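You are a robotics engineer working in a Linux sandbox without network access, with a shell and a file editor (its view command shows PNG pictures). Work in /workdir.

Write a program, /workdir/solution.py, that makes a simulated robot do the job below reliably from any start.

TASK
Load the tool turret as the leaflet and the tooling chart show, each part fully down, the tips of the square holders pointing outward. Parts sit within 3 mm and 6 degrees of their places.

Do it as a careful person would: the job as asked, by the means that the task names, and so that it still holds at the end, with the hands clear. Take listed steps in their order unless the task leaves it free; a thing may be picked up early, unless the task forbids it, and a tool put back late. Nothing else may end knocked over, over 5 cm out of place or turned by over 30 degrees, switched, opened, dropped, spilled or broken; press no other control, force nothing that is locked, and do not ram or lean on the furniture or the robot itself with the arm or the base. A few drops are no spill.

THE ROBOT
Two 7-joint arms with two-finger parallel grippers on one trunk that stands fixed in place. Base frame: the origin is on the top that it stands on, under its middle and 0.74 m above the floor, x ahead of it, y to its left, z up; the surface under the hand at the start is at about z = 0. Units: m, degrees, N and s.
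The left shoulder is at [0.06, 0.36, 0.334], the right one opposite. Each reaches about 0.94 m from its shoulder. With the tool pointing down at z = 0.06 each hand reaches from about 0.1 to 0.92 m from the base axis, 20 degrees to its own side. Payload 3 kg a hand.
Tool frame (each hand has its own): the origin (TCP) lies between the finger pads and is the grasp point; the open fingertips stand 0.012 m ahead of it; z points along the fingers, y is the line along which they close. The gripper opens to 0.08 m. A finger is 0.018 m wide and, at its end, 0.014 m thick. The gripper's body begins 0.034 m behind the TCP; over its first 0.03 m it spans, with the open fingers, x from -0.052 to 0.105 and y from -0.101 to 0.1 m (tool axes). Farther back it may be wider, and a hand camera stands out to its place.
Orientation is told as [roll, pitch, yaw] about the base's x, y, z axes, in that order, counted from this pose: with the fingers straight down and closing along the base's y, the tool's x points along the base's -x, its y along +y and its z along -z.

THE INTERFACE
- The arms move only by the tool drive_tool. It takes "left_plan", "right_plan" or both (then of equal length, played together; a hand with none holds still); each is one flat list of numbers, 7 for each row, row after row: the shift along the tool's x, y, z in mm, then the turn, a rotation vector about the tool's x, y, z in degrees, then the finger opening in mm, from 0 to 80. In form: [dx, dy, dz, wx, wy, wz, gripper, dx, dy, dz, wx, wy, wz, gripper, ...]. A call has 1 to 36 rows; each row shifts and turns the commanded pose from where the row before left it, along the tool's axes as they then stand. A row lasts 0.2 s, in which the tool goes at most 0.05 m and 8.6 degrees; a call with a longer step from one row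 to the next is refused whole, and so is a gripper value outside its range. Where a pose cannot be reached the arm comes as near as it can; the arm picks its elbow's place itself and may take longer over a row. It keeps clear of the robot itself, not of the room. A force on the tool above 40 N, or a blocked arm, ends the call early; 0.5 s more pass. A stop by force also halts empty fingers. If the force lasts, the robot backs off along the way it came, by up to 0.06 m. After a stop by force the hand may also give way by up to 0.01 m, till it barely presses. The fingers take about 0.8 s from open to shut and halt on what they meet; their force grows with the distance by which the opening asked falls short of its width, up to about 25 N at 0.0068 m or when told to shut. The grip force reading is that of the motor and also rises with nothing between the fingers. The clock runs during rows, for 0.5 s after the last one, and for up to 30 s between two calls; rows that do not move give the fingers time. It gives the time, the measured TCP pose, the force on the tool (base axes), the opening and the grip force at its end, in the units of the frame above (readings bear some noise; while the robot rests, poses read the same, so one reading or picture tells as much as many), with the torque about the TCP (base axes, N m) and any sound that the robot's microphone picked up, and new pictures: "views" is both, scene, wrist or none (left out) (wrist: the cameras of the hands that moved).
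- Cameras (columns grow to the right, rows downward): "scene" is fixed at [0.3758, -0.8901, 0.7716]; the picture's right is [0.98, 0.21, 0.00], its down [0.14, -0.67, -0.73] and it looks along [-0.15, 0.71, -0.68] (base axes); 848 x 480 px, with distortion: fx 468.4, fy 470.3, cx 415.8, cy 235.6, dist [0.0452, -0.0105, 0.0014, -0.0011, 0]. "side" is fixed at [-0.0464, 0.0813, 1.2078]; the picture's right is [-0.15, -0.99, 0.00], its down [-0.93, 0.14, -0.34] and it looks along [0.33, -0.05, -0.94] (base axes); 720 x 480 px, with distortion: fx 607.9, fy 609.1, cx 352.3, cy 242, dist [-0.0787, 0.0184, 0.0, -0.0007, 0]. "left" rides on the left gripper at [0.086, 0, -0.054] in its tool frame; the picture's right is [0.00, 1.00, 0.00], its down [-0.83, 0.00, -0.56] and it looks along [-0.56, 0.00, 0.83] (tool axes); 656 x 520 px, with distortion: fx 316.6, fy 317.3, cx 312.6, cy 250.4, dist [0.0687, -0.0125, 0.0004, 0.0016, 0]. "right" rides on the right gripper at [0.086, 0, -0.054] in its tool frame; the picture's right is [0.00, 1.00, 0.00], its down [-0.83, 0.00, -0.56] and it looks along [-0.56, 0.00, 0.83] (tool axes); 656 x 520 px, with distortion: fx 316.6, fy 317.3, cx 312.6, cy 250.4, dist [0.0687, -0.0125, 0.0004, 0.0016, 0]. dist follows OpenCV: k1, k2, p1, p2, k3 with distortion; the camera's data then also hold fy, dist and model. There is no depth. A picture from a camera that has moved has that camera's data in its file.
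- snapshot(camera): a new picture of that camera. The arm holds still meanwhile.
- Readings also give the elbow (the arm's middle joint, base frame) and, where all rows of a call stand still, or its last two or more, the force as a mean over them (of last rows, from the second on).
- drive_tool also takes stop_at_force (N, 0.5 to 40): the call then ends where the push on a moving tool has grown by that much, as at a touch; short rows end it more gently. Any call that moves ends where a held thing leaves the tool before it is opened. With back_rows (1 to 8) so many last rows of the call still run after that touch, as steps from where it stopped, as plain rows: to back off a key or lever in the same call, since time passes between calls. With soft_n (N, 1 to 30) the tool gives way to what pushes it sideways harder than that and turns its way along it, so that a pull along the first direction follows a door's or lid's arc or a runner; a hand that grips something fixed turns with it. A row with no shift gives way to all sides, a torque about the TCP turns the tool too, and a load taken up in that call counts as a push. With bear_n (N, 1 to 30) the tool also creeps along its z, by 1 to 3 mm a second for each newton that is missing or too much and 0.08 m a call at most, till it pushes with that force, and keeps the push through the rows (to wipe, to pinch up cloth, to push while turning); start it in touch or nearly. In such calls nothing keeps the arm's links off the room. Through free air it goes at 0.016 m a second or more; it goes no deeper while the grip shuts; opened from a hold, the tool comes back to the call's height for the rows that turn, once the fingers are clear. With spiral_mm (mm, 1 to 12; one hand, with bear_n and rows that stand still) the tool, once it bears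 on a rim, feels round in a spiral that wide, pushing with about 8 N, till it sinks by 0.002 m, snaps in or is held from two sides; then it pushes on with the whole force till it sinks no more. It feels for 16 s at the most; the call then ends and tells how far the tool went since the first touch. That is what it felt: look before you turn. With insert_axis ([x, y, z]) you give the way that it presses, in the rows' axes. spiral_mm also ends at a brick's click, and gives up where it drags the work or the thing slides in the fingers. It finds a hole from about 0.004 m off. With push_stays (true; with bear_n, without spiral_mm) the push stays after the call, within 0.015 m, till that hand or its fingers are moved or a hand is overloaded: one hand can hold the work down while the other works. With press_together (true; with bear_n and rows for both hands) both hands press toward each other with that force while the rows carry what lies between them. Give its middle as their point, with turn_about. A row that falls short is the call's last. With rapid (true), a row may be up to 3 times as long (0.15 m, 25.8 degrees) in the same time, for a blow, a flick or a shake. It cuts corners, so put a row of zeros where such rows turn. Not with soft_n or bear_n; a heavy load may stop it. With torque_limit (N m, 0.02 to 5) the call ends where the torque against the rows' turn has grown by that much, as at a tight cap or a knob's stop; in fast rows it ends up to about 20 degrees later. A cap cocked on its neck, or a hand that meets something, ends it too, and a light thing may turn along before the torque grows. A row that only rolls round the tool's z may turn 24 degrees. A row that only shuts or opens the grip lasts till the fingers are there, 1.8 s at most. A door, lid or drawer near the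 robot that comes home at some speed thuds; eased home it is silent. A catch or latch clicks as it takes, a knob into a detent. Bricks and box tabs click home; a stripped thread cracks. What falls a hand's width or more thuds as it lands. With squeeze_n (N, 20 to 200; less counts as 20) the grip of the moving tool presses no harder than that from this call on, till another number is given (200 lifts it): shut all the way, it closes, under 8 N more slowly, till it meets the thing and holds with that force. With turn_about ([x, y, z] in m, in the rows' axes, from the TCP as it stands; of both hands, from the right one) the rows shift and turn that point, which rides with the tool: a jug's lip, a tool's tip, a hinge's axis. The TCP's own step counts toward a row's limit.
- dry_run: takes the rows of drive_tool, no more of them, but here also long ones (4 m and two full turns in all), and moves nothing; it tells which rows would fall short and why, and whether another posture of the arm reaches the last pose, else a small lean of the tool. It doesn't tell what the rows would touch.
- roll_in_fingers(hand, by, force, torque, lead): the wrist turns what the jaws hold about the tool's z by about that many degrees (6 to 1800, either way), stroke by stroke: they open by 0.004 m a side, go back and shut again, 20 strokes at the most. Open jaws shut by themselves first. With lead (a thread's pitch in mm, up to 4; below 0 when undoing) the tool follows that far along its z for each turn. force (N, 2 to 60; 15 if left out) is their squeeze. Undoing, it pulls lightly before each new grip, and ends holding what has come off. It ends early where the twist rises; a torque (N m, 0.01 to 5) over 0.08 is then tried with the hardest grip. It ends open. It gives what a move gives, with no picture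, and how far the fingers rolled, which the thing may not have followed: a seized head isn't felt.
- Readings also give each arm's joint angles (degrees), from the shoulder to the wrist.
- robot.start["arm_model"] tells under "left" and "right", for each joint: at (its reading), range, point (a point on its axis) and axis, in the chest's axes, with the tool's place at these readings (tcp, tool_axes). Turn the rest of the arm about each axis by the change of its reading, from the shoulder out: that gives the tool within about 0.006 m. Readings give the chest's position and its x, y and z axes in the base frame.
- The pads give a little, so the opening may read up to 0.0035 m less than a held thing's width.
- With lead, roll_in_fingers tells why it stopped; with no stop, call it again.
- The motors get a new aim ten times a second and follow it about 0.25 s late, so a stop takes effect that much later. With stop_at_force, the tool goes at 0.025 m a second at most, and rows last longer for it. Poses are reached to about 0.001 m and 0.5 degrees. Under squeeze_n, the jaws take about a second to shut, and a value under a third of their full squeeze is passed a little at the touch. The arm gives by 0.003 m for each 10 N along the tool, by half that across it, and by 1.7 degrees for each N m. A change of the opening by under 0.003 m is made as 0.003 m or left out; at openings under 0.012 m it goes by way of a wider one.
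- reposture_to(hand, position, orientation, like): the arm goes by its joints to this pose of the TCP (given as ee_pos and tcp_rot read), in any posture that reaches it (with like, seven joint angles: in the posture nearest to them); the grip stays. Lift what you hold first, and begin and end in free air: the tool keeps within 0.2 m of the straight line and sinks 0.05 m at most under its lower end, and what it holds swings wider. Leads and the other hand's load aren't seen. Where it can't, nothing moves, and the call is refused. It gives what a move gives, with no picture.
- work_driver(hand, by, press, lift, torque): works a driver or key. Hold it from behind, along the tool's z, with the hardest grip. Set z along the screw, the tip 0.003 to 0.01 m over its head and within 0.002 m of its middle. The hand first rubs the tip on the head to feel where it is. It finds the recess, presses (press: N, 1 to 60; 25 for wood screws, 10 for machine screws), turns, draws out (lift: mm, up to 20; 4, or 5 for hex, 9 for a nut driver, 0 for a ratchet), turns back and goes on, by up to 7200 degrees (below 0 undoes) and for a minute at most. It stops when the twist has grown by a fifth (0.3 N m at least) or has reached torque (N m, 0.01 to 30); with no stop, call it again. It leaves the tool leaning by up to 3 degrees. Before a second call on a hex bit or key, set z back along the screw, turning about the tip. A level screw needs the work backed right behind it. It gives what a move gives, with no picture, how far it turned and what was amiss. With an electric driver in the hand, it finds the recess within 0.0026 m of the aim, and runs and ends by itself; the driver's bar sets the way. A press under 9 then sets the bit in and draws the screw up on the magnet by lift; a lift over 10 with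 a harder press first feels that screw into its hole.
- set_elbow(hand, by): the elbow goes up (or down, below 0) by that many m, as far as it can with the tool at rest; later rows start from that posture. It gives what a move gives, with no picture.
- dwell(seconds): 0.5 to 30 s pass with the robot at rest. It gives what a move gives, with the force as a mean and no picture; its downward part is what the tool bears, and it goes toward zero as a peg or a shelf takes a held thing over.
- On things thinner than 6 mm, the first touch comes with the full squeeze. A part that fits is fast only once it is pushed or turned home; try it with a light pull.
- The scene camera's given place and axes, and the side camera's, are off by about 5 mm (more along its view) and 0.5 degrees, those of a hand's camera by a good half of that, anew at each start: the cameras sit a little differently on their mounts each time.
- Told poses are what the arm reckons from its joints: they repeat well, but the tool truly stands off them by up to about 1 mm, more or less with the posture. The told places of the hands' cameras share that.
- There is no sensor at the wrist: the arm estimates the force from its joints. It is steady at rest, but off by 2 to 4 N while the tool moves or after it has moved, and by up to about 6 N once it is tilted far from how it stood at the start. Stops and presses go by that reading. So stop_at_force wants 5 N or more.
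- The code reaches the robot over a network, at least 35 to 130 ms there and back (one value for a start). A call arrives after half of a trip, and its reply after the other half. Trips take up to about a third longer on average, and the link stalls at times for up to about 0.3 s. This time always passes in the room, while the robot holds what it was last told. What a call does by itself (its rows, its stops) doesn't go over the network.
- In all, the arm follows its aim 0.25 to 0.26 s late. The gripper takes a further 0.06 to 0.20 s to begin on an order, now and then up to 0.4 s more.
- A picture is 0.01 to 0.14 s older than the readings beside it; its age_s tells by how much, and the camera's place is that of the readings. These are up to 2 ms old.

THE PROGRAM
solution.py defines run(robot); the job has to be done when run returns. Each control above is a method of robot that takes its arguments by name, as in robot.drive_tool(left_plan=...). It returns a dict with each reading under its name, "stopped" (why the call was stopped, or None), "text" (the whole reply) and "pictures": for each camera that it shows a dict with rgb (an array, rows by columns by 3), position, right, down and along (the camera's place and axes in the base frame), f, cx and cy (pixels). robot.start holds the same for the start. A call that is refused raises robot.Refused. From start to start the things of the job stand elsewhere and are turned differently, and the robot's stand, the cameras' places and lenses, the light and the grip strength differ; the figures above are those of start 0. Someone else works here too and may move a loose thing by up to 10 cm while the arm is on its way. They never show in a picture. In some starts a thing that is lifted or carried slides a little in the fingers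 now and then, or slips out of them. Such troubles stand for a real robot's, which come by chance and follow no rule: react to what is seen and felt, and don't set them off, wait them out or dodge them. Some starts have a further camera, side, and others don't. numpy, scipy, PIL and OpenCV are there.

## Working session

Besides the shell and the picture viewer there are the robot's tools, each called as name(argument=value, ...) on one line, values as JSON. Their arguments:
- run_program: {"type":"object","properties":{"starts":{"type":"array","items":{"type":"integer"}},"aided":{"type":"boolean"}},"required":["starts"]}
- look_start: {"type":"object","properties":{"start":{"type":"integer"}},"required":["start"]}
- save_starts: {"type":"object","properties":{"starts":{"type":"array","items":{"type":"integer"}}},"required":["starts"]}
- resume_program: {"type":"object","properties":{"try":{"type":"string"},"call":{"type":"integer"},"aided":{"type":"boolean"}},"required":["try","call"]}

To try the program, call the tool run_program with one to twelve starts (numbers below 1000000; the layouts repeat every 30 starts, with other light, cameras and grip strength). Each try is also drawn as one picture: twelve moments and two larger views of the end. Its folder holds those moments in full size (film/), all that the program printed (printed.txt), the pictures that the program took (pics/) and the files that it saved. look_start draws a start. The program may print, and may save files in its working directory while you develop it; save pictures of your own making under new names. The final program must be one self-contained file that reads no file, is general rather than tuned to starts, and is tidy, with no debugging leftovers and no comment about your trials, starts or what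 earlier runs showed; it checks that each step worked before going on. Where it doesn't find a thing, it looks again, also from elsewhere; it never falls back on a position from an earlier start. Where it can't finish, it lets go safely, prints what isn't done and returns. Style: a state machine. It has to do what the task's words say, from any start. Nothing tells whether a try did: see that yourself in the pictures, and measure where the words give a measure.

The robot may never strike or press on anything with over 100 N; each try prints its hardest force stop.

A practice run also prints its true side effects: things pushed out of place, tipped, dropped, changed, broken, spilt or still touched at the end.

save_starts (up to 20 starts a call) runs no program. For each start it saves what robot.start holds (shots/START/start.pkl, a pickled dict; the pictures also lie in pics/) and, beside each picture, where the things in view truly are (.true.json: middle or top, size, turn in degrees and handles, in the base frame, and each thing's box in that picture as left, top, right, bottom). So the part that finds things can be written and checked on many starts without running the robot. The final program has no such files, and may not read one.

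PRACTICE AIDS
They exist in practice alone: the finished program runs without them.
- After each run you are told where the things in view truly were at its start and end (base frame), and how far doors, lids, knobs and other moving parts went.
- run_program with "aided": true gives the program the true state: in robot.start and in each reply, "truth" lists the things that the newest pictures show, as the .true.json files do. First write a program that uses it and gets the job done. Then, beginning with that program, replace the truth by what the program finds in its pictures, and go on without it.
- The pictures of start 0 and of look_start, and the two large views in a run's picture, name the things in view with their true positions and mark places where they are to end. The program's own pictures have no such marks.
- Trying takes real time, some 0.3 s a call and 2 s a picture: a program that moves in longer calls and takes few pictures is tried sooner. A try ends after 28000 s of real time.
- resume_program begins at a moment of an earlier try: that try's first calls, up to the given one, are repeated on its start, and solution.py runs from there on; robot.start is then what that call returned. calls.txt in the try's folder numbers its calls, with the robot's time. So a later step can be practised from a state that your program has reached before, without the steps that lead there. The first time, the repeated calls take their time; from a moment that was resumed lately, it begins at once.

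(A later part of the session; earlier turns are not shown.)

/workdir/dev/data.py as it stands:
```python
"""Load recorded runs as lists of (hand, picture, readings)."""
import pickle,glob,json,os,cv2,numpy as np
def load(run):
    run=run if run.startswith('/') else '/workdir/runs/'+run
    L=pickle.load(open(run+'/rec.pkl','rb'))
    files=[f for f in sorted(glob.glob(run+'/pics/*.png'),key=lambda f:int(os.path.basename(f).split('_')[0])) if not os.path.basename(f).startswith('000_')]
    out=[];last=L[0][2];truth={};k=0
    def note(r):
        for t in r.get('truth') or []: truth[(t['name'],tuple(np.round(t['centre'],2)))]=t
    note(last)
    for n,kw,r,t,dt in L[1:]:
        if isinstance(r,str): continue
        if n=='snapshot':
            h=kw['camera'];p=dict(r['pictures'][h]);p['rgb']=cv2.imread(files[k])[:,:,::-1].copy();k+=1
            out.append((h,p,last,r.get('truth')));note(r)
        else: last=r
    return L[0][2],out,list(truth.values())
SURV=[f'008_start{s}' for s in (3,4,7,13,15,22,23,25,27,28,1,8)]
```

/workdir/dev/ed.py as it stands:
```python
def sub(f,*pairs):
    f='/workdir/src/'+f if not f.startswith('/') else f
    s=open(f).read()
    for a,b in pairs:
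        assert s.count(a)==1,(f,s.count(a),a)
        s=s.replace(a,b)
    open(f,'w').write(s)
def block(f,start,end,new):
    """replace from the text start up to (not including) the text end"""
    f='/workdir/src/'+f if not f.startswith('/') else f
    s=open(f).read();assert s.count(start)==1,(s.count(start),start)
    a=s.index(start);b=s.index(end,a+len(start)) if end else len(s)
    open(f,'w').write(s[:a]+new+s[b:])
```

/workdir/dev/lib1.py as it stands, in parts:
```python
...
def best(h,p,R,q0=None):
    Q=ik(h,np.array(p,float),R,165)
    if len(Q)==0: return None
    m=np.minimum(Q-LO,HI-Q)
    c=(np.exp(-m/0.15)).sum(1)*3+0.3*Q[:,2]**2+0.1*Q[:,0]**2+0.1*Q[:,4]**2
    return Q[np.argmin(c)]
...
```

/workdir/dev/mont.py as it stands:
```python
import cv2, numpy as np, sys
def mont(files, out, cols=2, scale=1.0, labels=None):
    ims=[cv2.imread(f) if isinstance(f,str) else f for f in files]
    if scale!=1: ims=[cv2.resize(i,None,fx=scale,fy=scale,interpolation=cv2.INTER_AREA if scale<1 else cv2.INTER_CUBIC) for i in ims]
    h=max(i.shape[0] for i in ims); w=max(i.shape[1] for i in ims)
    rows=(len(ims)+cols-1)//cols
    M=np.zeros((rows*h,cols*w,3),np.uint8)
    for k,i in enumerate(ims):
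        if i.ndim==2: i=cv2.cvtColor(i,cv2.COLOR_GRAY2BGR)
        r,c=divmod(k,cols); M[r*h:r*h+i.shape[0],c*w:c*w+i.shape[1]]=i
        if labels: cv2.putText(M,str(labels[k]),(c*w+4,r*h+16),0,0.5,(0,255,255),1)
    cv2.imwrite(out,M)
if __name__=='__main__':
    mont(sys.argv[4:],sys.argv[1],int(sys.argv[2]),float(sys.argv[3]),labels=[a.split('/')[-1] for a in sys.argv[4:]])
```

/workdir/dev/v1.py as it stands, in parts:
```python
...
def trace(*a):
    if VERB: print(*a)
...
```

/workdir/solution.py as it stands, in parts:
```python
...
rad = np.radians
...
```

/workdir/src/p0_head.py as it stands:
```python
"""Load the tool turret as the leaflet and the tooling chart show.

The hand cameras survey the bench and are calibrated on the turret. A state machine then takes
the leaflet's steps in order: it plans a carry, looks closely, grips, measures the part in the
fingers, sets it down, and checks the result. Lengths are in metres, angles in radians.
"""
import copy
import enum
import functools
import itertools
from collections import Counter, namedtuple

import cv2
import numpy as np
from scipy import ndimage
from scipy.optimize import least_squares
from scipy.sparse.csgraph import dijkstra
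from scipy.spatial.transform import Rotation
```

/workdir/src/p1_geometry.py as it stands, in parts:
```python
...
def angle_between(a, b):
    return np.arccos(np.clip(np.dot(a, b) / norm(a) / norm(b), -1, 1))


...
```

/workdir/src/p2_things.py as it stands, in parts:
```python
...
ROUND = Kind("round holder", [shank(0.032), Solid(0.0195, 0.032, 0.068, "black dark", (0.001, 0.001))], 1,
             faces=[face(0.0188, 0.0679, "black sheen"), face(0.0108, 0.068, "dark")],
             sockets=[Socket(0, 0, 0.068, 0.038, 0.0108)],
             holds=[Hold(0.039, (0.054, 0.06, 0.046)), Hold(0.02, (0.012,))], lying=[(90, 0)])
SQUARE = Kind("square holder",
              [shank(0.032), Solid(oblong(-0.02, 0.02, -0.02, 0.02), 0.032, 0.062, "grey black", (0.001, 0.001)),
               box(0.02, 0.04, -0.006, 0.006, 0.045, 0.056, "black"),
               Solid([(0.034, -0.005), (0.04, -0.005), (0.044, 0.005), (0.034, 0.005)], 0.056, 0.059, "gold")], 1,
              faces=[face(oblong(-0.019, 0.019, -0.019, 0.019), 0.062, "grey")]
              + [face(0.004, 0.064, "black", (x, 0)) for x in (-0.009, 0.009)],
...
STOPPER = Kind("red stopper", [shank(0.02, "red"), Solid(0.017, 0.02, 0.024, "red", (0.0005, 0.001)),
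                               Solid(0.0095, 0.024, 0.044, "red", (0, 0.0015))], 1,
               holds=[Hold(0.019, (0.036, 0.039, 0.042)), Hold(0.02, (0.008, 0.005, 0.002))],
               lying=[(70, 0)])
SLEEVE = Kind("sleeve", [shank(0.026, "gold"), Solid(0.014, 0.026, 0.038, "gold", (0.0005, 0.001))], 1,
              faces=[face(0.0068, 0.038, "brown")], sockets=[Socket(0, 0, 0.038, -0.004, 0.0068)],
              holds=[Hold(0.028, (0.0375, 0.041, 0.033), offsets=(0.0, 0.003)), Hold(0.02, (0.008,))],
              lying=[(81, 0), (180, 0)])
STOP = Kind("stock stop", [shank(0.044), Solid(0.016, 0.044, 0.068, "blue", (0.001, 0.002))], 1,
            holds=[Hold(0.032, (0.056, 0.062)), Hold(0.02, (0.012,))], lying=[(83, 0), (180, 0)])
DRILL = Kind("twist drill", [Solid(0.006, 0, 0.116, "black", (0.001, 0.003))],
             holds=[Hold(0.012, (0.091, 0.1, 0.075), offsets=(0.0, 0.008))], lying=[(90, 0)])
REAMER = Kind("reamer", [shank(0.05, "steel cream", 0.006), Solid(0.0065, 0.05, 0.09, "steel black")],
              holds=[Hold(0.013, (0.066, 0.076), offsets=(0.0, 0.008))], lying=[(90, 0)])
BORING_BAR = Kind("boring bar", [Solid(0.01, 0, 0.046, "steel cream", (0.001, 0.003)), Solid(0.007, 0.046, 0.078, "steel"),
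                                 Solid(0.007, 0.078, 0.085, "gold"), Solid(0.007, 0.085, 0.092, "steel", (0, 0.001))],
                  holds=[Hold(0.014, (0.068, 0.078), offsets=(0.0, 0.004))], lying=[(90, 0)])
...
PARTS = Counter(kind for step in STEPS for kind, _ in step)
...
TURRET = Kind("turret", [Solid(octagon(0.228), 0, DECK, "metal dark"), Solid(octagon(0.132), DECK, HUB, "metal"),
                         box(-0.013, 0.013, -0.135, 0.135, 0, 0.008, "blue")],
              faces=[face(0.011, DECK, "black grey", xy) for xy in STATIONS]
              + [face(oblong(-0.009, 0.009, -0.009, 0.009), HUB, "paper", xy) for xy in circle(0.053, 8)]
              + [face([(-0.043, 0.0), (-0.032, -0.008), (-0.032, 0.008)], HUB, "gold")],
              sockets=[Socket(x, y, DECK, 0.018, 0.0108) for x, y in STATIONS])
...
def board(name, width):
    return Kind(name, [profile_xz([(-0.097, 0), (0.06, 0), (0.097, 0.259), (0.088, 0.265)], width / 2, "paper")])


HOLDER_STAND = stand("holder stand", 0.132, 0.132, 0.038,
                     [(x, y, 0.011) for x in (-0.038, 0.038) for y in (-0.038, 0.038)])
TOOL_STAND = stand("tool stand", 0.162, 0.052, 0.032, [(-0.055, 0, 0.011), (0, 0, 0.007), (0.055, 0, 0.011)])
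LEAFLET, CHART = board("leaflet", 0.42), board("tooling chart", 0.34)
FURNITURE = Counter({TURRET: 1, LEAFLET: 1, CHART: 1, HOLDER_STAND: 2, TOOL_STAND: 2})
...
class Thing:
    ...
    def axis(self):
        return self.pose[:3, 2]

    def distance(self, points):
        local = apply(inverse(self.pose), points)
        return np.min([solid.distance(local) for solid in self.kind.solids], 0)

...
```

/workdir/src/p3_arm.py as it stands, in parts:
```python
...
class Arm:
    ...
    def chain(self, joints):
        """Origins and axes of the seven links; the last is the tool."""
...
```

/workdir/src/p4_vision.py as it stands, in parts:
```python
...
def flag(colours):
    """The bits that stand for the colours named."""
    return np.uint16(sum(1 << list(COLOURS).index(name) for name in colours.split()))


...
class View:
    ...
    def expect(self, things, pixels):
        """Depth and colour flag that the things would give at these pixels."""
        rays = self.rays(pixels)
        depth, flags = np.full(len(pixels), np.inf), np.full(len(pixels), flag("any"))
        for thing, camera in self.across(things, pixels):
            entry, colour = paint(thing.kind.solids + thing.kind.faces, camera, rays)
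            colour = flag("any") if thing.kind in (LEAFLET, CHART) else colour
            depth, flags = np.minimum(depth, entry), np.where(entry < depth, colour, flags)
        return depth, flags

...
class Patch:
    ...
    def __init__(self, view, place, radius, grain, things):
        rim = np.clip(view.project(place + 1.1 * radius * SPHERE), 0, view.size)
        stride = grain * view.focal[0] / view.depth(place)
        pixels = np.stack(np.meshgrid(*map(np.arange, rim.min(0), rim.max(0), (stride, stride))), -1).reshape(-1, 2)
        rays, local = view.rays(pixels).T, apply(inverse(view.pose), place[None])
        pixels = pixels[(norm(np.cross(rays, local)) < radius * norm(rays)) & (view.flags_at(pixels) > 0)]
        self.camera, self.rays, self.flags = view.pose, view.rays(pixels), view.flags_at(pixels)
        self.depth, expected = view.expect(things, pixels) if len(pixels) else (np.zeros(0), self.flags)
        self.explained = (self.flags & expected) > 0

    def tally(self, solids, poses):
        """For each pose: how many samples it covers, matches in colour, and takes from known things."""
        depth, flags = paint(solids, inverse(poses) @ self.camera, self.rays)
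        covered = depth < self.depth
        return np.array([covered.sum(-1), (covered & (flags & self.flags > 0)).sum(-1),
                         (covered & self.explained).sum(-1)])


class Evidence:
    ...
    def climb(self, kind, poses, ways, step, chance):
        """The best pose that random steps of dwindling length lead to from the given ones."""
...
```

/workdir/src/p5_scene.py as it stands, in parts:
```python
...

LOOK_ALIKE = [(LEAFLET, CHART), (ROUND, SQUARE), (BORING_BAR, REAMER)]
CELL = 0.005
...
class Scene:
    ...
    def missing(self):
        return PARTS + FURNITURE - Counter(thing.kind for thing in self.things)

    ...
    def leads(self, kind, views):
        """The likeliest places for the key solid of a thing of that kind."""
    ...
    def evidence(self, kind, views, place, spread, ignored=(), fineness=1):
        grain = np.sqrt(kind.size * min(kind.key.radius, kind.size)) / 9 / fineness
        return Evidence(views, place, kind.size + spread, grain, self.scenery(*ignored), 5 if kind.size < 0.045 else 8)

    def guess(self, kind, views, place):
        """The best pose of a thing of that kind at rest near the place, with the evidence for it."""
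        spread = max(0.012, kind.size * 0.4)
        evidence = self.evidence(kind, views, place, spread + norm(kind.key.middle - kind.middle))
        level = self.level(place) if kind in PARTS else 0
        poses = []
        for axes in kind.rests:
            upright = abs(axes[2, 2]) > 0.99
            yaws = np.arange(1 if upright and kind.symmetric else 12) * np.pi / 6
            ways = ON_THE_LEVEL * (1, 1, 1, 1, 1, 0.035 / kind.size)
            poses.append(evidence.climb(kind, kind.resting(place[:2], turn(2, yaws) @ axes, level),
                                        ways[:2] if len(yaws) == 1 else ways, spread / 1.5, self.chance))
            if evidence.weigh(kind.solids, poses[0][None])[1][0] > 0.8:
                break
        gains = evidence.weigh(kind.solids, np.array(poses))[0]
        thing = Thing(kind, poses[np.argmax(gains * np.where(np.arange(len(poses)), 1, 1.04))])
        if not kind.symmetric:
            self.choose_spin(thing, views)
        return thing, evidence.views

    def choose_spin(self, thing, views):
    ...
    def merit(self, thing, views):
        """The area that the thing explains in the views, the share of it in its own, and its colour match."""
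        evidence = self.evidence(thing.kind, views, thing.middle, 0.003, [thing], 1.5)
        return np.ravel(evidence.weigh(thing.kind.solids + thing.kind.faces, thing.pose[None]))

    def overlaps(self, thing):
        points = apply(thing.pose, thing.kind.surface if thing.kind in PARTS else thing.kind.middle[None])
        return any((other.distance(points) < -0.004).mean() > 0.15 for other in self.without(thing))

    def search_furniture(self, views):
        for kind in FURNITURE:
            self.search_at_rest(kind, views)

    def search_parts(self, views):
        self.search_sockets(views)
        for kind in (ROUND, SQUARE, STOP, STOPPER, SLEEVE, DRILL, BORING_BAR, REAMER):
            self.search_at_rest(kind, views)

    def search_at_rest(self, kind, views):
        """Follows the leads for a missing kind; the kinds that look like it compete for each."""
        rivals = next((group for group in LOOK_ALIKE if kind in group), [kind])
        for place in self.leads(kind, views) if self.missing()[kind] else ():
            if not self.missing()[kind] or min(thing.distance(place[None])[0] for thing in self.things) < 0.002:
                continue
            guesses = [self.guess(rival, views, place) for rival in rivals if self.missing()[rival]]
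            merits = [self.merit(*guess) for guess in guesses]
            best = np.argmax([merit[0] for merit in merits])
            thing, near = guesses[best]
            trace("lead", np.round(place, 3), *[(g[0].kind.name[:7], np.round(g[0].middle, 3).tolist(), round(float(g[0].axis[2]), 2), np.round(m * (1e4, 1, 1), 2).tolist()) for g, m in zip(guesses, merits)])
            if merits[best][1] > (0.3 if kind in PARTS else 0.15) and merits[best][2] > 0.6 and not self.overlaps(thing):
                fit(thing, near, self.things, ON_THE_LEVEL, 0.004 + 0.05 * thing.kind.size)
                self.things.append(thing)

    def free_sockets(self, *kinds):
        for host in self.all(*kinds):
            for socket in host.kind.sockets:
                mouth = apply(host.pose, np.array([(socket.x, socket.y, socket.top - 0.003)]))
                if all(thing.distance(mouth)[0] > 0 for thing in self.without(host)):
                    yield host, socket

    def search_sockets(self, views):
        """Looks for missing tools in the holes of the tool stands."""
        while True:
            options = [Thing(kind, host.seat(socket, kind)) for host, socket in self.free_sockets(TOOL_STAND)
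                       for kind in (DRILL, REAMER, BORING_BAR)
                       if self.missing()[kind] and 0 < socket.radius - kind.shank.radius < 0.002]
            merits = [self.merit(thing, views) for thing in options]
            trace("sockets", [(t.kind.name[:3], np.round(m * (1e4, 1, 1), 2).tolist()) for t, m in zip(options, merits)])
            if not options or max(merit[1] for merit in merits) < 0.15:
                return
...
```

View /workdir/view/a.png

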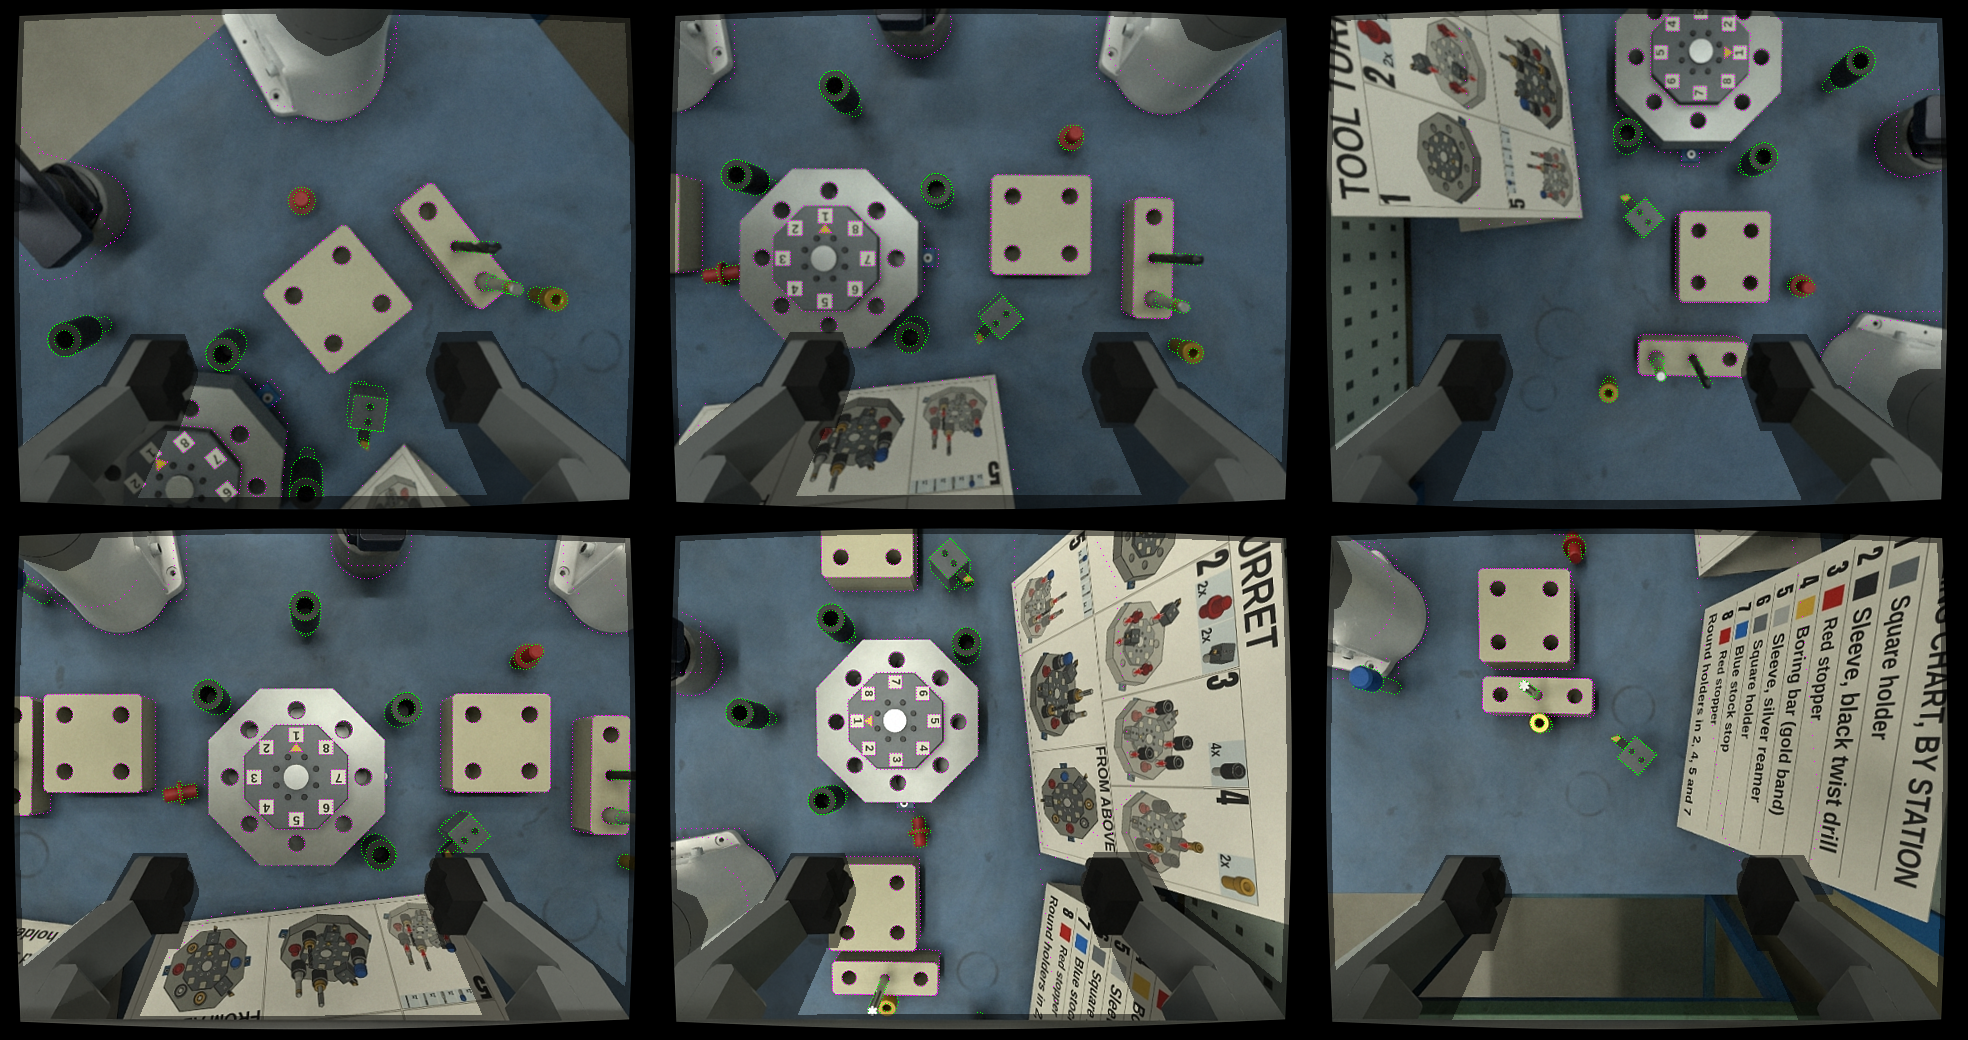

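```bash
cd /workdir/dev; python - <<'E'
from ed import *
sub('p2_things.py',('width / 2, "paper")])','width / 2, "paper metal")])'),("(0.06, 0), (0.097, 0.259)","(0.09, 0), (0.097, 0.259)"),
('LEAFLET, CHART = board("leaflet", 0.42), board("tooling chart", 0.34)','LEAFLET, CHART = BOARDS = board("leaflet", 0.42), board("tooling chart", 0.34)'))
sub('p4_vision.py',("thing.kind in (LEAFLET, CHART)","thing.kind in BOARDS"),
("self.explained = (self.flags & expected) > 0",'self.explained = np.float32((self.flags & expected > 0) * np.where(expected == flag("any"), 0.7, 1))'),
("(covered & self.explained).sum(-1)","covered @ self.explained"))
sub('p5_scene.py',("LOOK_ALIKE = [(LEAFLET, CHART),","LOOK_ALIKE = [BOARDS,"),
("""            yaws = np.arange(1 if upright and kind.symmetric else 12) * np.pi / 6
""","""            yaws = np.arange(1 if upright and kind.symmetric else 12) * np.pi / 6
            if kind in BOARDS:
                yaws = np.linspace(-0.5, 0.5, 12)
"""))
E
(python v1.py 008_start3 008_start4 008_start7 008_start13 008_start15 008_start22 > /tmp/a.txt 2>&1 &  python v1.py 008_start23 008_start25 008_start27 008_start28 008_start1 008_start8 > /tmp/b.txt 2>&1; wait); cat /tmp/a.txt /tmp/b.txt | cut -c1-220
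```

```text
008_start3 t 0.9 4.7 20.2 bench [-0.06 -0.79] [0.765 0.585] turret [(array([ 0.339, -0.1  ]), np.float64(-0.0))] [-1.6 -1.5  4.4 -0.2  0.3  0.2] [ 2.7  1.3  6.6 -0.1 -0.1 -0. ]
     red stopper [0.206 0.072 0.022] err [-0.5  0.2  0. ] tilt 0 180 dyaw 0
   median err 0.9 missing {}
008_start4 t 0.9 5.3 24.0 bench [-0.055 -0.685] [0.755 0.685] turret [(array([ 0.341, -0.   ]), np.float64(-0.0))] [ 0.1  1.  -8.2  0.1 -0.3 -0.2] [ 0.5 -0.3  3.9 -0.1 -0.1 -0.1]
     sleeve [0.213 0.382 0.02 ] err [-1.7  0.6 -1. ] tilt 0 9 dyaw 0
     leaflet [0.625 0.003 0.133] err [   2.4 -413.1   -0.5] tilt 0 0 dyaw -13.6
     tooling chart [ 0.614 -0.449  0.133] err [ 12.2 494.5  -0.5] tilt 0 0 dyaw 13.1
   median err 0.9 missing {}
008_start7 t 0.8 5.8 26.0 bench [-0.05 -0.69] [0.76 0.68] turret [(array([ 0.34 , -0.001]), np.float64(-0.0))] [-1.9  0.2 -2.4 -0.2  0.2 -0.2] [-0.3 -1.5 -2.7  0.   0.5  0. ]
   median err 1.0 missing {}
008_start13 t 0.8 5.0 20.0 bench [-0.055 -0.895] [0.765 0.49 ] turret [(array([ 0.341, -0.201]), np.float64(-0.0))] [ 0.   2.6  1.9  0.4 -0.  -0. ] [-1.3  0.6  3.  -0.1 -0.1  0.3]
     leaflet [ 0.631 -0.145  0.133] err [ 5.7  3.  -0.5] tilt 0 0 dyaw 0.3
     tooling chart [ 0.597 -0.547  0.133] err [ 3.9 -7.4 -0.5] tilt 0 0 dyaw 0.3
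   median err 1.3 missing {}
008_start15 t 0.9 5.2 19.9 bench [-0.06  -0.685] [0.765 0.685] turret [(array([ 0.34 , -0.001]), np.float64(-0.0))] [ 1.4  3.3  6.2  0.2 -0.1 -0. ] [ 0.5  0.   0.6 -0.2 -0.3  0.2]
     round holder [0.327 0.174 0.02 ] err [-222.1    5.8   14. ] tilt 0 90 dyaw 0
     square holder [0.14  0.009 0.033] err [186.8 165.6 -25. ] tilt 90 0 dyaw 119.0
     leaflet [0.63  0.128 0.133] err [ 2.6 -8.3 -0.5] tilt 0 0 dyaw -0.5
   median err 1.2 missing {'round holder': 1}
008_start22 t 0.8 5.6 20.0 bench [-0.05  -0.785] [0.76 0.59] turret [(array([ 0.34, -0.1 ]), np.float64(-0.0))] [ 0.3 -0.3  0.1 -0.2 -0.2 -0.2] [ 1.6  1.1 -3.7 -0.1 -0.1 -0.2]
     sleeve [ 0.316 -0.526  0.02 ] err [ 0.1 -2.7 -1. ] tilt 0 8 dyaw 0
   median err 0.8 missing {}
008_start23 t 1.1 5.0 21.6 bench [-0.105 -0.69 ] [0.715 0.685] turret [(array([ 0.291, -0.001]), np.float64(-0.1))] [ 1.9  0.5 -5.  -0.1 -0.   0.4] [ 1.9  0.3  7.3  0.1 -0.   0.1]
     red stopper [0.293 0.193 0.023] err [ 1.  -1.1 -1. ] tilt 0 159 dyaw 0
   median err 1.0 missing {}
008_start25 t 1.2 5.1 31.2 bench [-0.105 -0.635] [0.715 0.735] turret [(array([0.29 , 0.049]), np.float64(-0.0))] [-1.3 -2.3  2.1 -0.1  0.3 -0.4] [-0.8 -0.2 -3.1 -0.2 -0.  -0.1]
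     round holder [0.149 0.072 0.034] err [  2.6 -77.3   0. ] tilt 0 0 dyaw 0
     square holder [ 0.419 -0.447  0.033] err [-275.3  506.7  -25. ] tilt 90 0 dyaw 170.2
     missing twist drill [0.27  0.5   0.062]
   median err 1.3 missing {'round holder': 1, 'twist drill': 1}
008_start27 t 0.7 5.7 21.1 bench [-0.055 -0.58 ] [0.77 0.79] turret [(array([0.341, 0.099]), np.float64(-0.1))] [-2.1 -1.4  3.7  0.1 -0.1  0.1] [ 0.9  2.6 -0.7 -0.3 -0.6  0.1]
     tooling chart [ 0.594 -0.352  0.133] err [ 6.   6.  -0.5] tilt 0 0 dyaw 0.2
   median err 1.6 missing {}
008_start28 t 0.9 4.9 22.6 bench [-0.05 -0.5 ] [0.76 0.89] turret [(array([0.34, 0.2 ]), np.float64(0.0))] [ 0.8  2.3 -3.4 -0.  -0.1 -0.1] [ 0.6  1.7 -1.8  0.2  0.1 -0. ]
     leaflet [0.656 0.241 0.133] err [ -16.  -381.7   -0.5] tilt 0 0 dyaw -8.5
     tooling chart [ 0.629 -0.202  0.133] err [ 27.9 450.3  -0.5] tilt 0 0 dyaw 8.4
   median err 0.7 missing {}
008_start1 t 0.8 6.0 23.0 bench [-0.055 -0.685] [0.765 0.685] turret [(array([ 0.34, -0.  ]), np.float64(-0.0))] [-0.4  2.1 -0.3 -0.1 -0.2  0. ] [ 1.5  3.2  1.2  0.2 -0.3  0.1]
   median err 0.7 missing {}
008_start8 t 0.9 5.5 20.0 bench [-0.055 -0.685] [0.765 0.69 ] turret [(array([0.34 , 0.001]), np.float64(0.0))] [-0.1  1.6  4.8 -0.2 -0.2  0.3] [-0.7 -2.   0.6 -0.  -0.1 -0.1]
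   median err 0.9 missing {}
```

```bash
cd /workdir/dev; python - <<'E'
from ed import *
sub('p0_head.py',("from scipy.optimize import least_squares","from scipy.optimize import linear_sum_assignment"))
block('p5_scene.py',"    def search_furniture","    def free_sockets",'''    def search_furniture(self, views):
        for kinds in ([TURRET], BOARDS, [HOLDER_STAND], [TOOL_STAND]):
            self.search_at_rest(kinds, views)

    def search_parts(self, views):
        self.search_sockets(views)
        for kinds in ([ROUND, SQUARE], [STOP], [STOPPER], [SLEEVE], [DRILL], [BORING_BAR, REAMER]):
            self.search_at_rest(kinds, views)

    def search_at_rest(self, kinds, views):
        """Follows the leads for missing things that look alike, and shares them out among the kinds."""
        wanted = [kind for kind in kinds for _ in range(self.missing()[kind])]
        kinds, known, finds = list(dict.fromkeys(wanted)), list(self.things), []
        for place in itertools.chain(*(self.leads(kind, views) for kind in kinds)):
            if len(finds) > len(wanted) or min(thing.distance(place[None])[0] for thing in self.things) < 0.003:
                continue
            near = self.evidence(kinds[0], views, place, 0.02).views
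            find = {}
            for kind in kinds:
                thing = self.guess(kind, near, place)
                gain, support, match = self.merit(thing, near)
                trace("lead", np.round(place, 3), kind.name, np.round(thing.middle, 3), round(thing.axis[2], 2), np.round([gain * 1e4, support, match], 2))
                if support > 0.25 and match > 0.6 and not self.overlaps(thing):
                    find[kind] = gain, thing
            if find:
                finds.append(find)
                self.things.append(max(find.values(), key=lambda option: option[0])[1])
        self.things[:] = known
        gains = np.reshape([[find.get(kind, [0])[0] for kind in wanted] for find in finds], (len(finds), len(wanted)))
        for row, column in zip(*linear_sum_assignment(gains, maximize=True)):
            if gains[row, column] > 0:
                self.things.append(finds[row][wanted[column]][1])
        for thing in self.things[len(known):]:
            self.settle(thing, views)

    def settle(self, thing, views):
        """Fits a thing at rest to its edges; a part is let lean where that fits clearly better."""
        views = self.evidence(thing.kind, views, thing.middle, 0.01, [thing]).views
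        if not views:
            return 0
        level = fit(thing, views, self.things, ON_THE_LEVEL, 0.003 + 0.05 * thing.kind.size)
        if thing.kind not in PARTS or len(views) < 2:
            return level
        rest = thing.pose
        thing.pose = self.evidence(thing.kind, views, thing.middle, 0.006, [thing], 1.5).climb(
            thing.kind, rest[None], ANY_WAY * (1, 1, 1, 2, 2, 1), 0.002, self.chance)
        leaning = fit(thing, views, self.things, ANY_WAY, 0.003)
        lean = angle_between(thing.axis, rest[:3, 2])
        trace("settle", thing.kind.name, round(level, 2), round(leaning, 2), round(np.degrees(lean)))
        if lean < rad(5) or leaning < level + 0.04:
            thing.pose = rest
        return max(level, leaning)

''')
sub('p5_scene.py',("LOOK_ALIKE = [BOARDS, (ROUND, SQUARE), (BORING_BAR, REAMER)]\n",""),("        return thing, evidence.views\n","        return thing\n"),
('"""The best pose of a thing of that kind at rest near the place, with the evidence for it."""','"""A thing of that kind, in the rest near the place that suits the views best."""'))
E
python v1.py 008_start25 2>&1 | cut -c1-250;  python v1.py 008_start23 2>&1 | grep -v lead | cut -c1-250
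```

```text
lead [0.305 0.05  0.054] turret [0.288 0.05  0.033] 1.0 [3490.12    0.93    0.96]
lead [ 0.57  -0.015  0.054] turret [ 0.607 -0.032  0.033] 1.0 [1312.52    0.64    0.7 ]
lead [ 0.555 -0.41   0.054] leaflet [ 0.577 -0.296  0.132] 1.0 [1016.94    0.55    0.82]
lead [ 0.555 -0.41   0.054] tooling chart [ 0.567 -0.34   0.132] 1.0 [1014.      0.64    0.86]
lead [0.62  0.03  0.054] leaflet [0.598 0.078 0.132] 1.0 [1127.88    0.57    0.89]
lead [0.62  0.03  0.054] tooling chart [0.594 0.109 0.132] 1.0 [1049.56    0.55    0.88]
lead [0.245 0.32  0.036] holder stand [0.246 0.324 0.019] 1.0 [1441.55    0.93    0.94]
lead [ 0.21  -0.22   0.036] holder stand [ 0.208 -0.219  0.019] 1.0 [1529.52    0.92    0.92]
lead [ 0.25  -0.355  0.036] holder stand [ 0.25  -0.322  0.019] 1.0 [34.43  0.1   0.5 ]
lead [0.265 0.49  0.036] holder stand [0.27  0.506 0.019] 1.0 [-39.49   0.05   0.46]
lead [0.265 0.495 0.03 ] tool stand [0.271 0.499 0.016] 1.0 [709.24   0.85   0.86]
lead [ 0.26 -0.36  0.03] tool stand [ 0.26  -0.365  0.016] 1.0 [719.35   0.87   0.88]
sockets [('bor', [-36.29, -0.49, 0.38]), ('twi', [-0.9, 0.04, 0.62]), ('rea', [1.67, 0.09, 0.69]), ('bor', [28.74, 0.61, 0.86]), ('bor', [-42.76, -0.49, 0.38]), ('twi', [-32.29, -0.41, 0.01]), ('rea', [29.86, 0.65, 0.89]), ('bor', [-39.27, -0.5, 0.38
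sockets [('bor', [-36.29, -0.49, 0.38]), ('twi', [-0.9, 0.04, 0.62]), ('bor', [28.74, 0.61, 0.86]), ('bor', [-42.76, -0.49, 0.38]), ('bor', [-39.27, -0.5, 0.38])]
sockets [('twi', [-0.9, 0.04, 0.62])]
lead [0.185 0.17  0.06 ] round holder [0.186 0.171 0.034] 1.0 [45.49  0.48  0.73]
lead [0.185 0.17  0.06 ] square holder [0.188 0.162 0.02 ] 0.0 [7.68 0.11 0.64]
lead [0.15 0.07 0.06] round holder [0.149 0.072 0.034] 1.0 [50.69  0.54  0.71]
lead [0.15 0.07 0.06] square holder [0.144 0.058 0.02 ] 0.0 [34.59  0.32  0.72]
lead [ 0.15  -0.005  0.06 ] round holder [ 0.152 -0.005  0.034] 1.0 [44.02  0.5   0.66]
lead [ 0.15  -0.005  0.06 ] square holder [ 0.153 -0.004  0.031] 1.0 [2.29 0.1  0.43]
lead [ 0.215 -0.08   0.06 ] round holder [ 0.219 -0.08   0.034] 1.0 [43.63  0.53  0.72]
lead [ 0.215 -0.08   0.06 ] square holder [ 0.206 -0.077  0.02 ] 0.0 [30.78  0.3   0.76]
lead [ 0.64  -0.135  0.078] round holder [ 0.649 -0.136  0.02 ] 0.0 [6.42 0.38 0.75]
lead [ 0.64  -0.135  0.078] square holder [ 0.659 -0.142  0.02 ] 0.0 [7.81 0.4  0.75]
lead [0.42  0.345 0.012] round holder [0.422 0.354 0.02 ] 0.0 [0.69 0.09 0.43]
lead [0.42  0.345 0.012] square holder [0.418 0.343 0.031] 1.0 [87.77  0.62  0.8 ]
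lead [0.425 0.32  0.06 ] round holder [0.406 0.341 0.02 ] 0.0 [-9.84 -0.21  0.76]
lead [0.425 0.32  0.06 ] square holder [0.418 0.344 0.031] 1.0 [-3.9  -0.07  0.53]
lead [ 0.405 -0.45   0.06 ] round holder [ 0.426 -0.445  0.034] 1.0 [5.33 0.15 0.32]
lead [ 0.405 -0.45   0.06 ] square holder [ 0.431 -0.443  0.031] 1.0 [74.43  0.54  0.74]
lead [ 0.62  -0.165  0.06 ] round holder [ 0.626 -0.167  0.02 ] 0.0 [5.45 0.28 0.71]
lead [ 0.62  -0.165  0.06 ] square holder [ 0.632 -0.164  0.02 ] 0.0 [7.32 0.31 0.72]
lead [0.19  0.17  0.078] round holder [0.186 0.171 0.034] 1.0 [-1.16 -0.05  0.64]
lead [0.19  0.17  0.078] square holder [0.257 0.128 0.02 ] 0.0 [-0.01  0.    0.18]
lead [0.505 0.095 0.028] round holder [0.533 0.085 0.02 ] 0.0 [11.02  0.29  0.96]
lead [0.505 0.095 0.028] square holder [0.529 0.103 0.02 ] 0.0 [12.35  0.25  0.93]
lead [ 0.49  -0.295  0.028] round holder [ 0.513 -0.285  0.02 ] 0.0 [9.71 0.32 0.98]
lead [ 0.49  -0.295  0.028] square holder [ 0.513 -0.301  0.02 ] 0.0 [9.23 0.3  0.98]
settle round holder 0.86 0.86 1
settle round holder 0.84 0.84 0
settle round holder 0.81 0.81 0
settle round holder 0.87 0.88 1
settle square holder 0.75 0.75 2
settle square holder 0.69 0.69 1
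lead [ 0.42  -0.085  0.06 ] stock stop [ 0.421 -0.084  0.034] 1.0 [54.87  0.78  0.94]
lead [ 0.705 -0.61   0.028] stock stop [ 0.716 -0.581  0.015] 0.12 [2.66 0.16 0.85]
lead [0.695 0.695 0.044] stock stop [0.717 0.678 0.015] 0.12 [1.4 0.1 0.8]
settle stock stop 0.64 0.65 2
lead [ 0.15  -0.095  0.012] red stopper [ 0.152 -0.097  0.017] 0.34 [52.02  0.92  0.92]
lead [0.37  0.25  0.028] red stopper [0.369 0.253 0.022] 1.0 [49.34  0.95  0.96]
settle red stopper 0.82 0.82 2
settle red stopper 0.79 0.82 2
lead [ 0.375 -0.2    0.028] sleeve [ 0.375 -0.2    0.019] 1.0 [36.66  0.87  0.87]
lead [0.45  0.475 0.028] sleeve [0.45  0.473 0.019] 1.0 [44.04  0.85  0.85]
settle sleeve 0.68 0.69 2
settle sleeve 0.74 0.75 2
lead [ 0.64  -0.135  0.078] twist drill [ 0.635 -0.133  0.006] 0.0 [5.66 0.58 0.63]
lead [ 0.645 -0.165  0.028] twist drill [ 0.634 -0.175  0.006] 0.0 [1.86 0.23 0.49]
lead [ 0.345 -0.37   0.012] twist drill [ 0.287 -0.371  0.006] 0.0 [1.27 0.63 0.69]
lead [0.27  0.5   0.078] twist drill [0.271 0.5   0.09 ] 1.0 [-13.07  -0.18   0.49]
lead [0.315 0.34  0.028] twist drill [0.308 0.331 0.006] 0.0 [18.6   0.73  0.79]
lead [ 0.62  -0.165  0.06 ] twist drill [ 0.616 -0.174  0.006] 0.0 [3.76 0.28 0.51]
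lead [ 0.665 -0.135  0.028] twist drill [ 0.703 -0.105  0.006] 0.0 [0.13 0.15 0.74]
lead [ 0.67  -0.135  0.028] twist drill [ 0.679 -0.128  0.058] 1.0 [0.2  0.12 0.77]
settle twist drill 0.63 0.54 4
008_start25 t 0.7 5.4 26.0 bench [-0.105 -0.635] [0.715 0.735] turret [(array([0.29 , 0.049]), np.float64(-0.0))] [-1.3 -2.3  2.1 -0.1  0.3 -0.4] [-0.8 -0.2 -3.1 -0.2 -0.  -0.1]
     twist drill [0.27  0.5   0.062] err [ 360.3 -628.7  -56. ] tilt 90 0 dyaw 0
   median err 1.2 missing {}
sockets [('bor', [-44.75, -0.56, 0.36]), ('twi', [-39.68, -0.45, 0.03]), ('rea', [18.5, 0.38, 0.73]), ('bor', [-49.67, -0.55, 0.35]), ('bor', [-50.18, -0.55, 0.36]), ('twi', [20.19, 0.32, 0.74]), ('rea', [17.31, 0.34, 0.81]), ('bor', [45.28, 0.72, 0.
sockets [('twi', [-39.68, -0.45, 0.03]), ('rea', [18.5, 0.38, 0.73]), ('twi', [20.19, 0.32, 0.74]), ('rea', [17.31, 0.34, 0.81])]
sockets [('twi', [20.19, 0.32, 0.74])]
sockets []
settle round holder 0.83 0.84 2
settle round holder 0.88 0.89 1
settle round holder 0.88 0.89 1
settle round holder 0.84 0.84 0
settle square holder 0.73 0.75 3
settle square holder 0.8 0.81 1
settle stock stop 0.62 0.62 1
settle red stopper 0.59 0.8 19
settle red stopper 0.81 0.83 1
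settle sleeve 0.74 0.75 1
settle sleeve 0.68 0.69 1
008_start23 t 0.7 5.5 19.0 bench [-0.105 -0.69 ] [0.715 0.685] turret [(array([ 0.291, -0.001]), np.float64(-0.1))] [ 1.9  0.5 -5.  -0.1 -0.   0.4] [ 1.9  0.3  7.3  0.1 -0.   0.1]
     red stopper [0.293 0.193 0.023] err [ 0.9 -1.1  1. ] tilt 19 159 dyaw 0
   median err 1.0 missing {}
```

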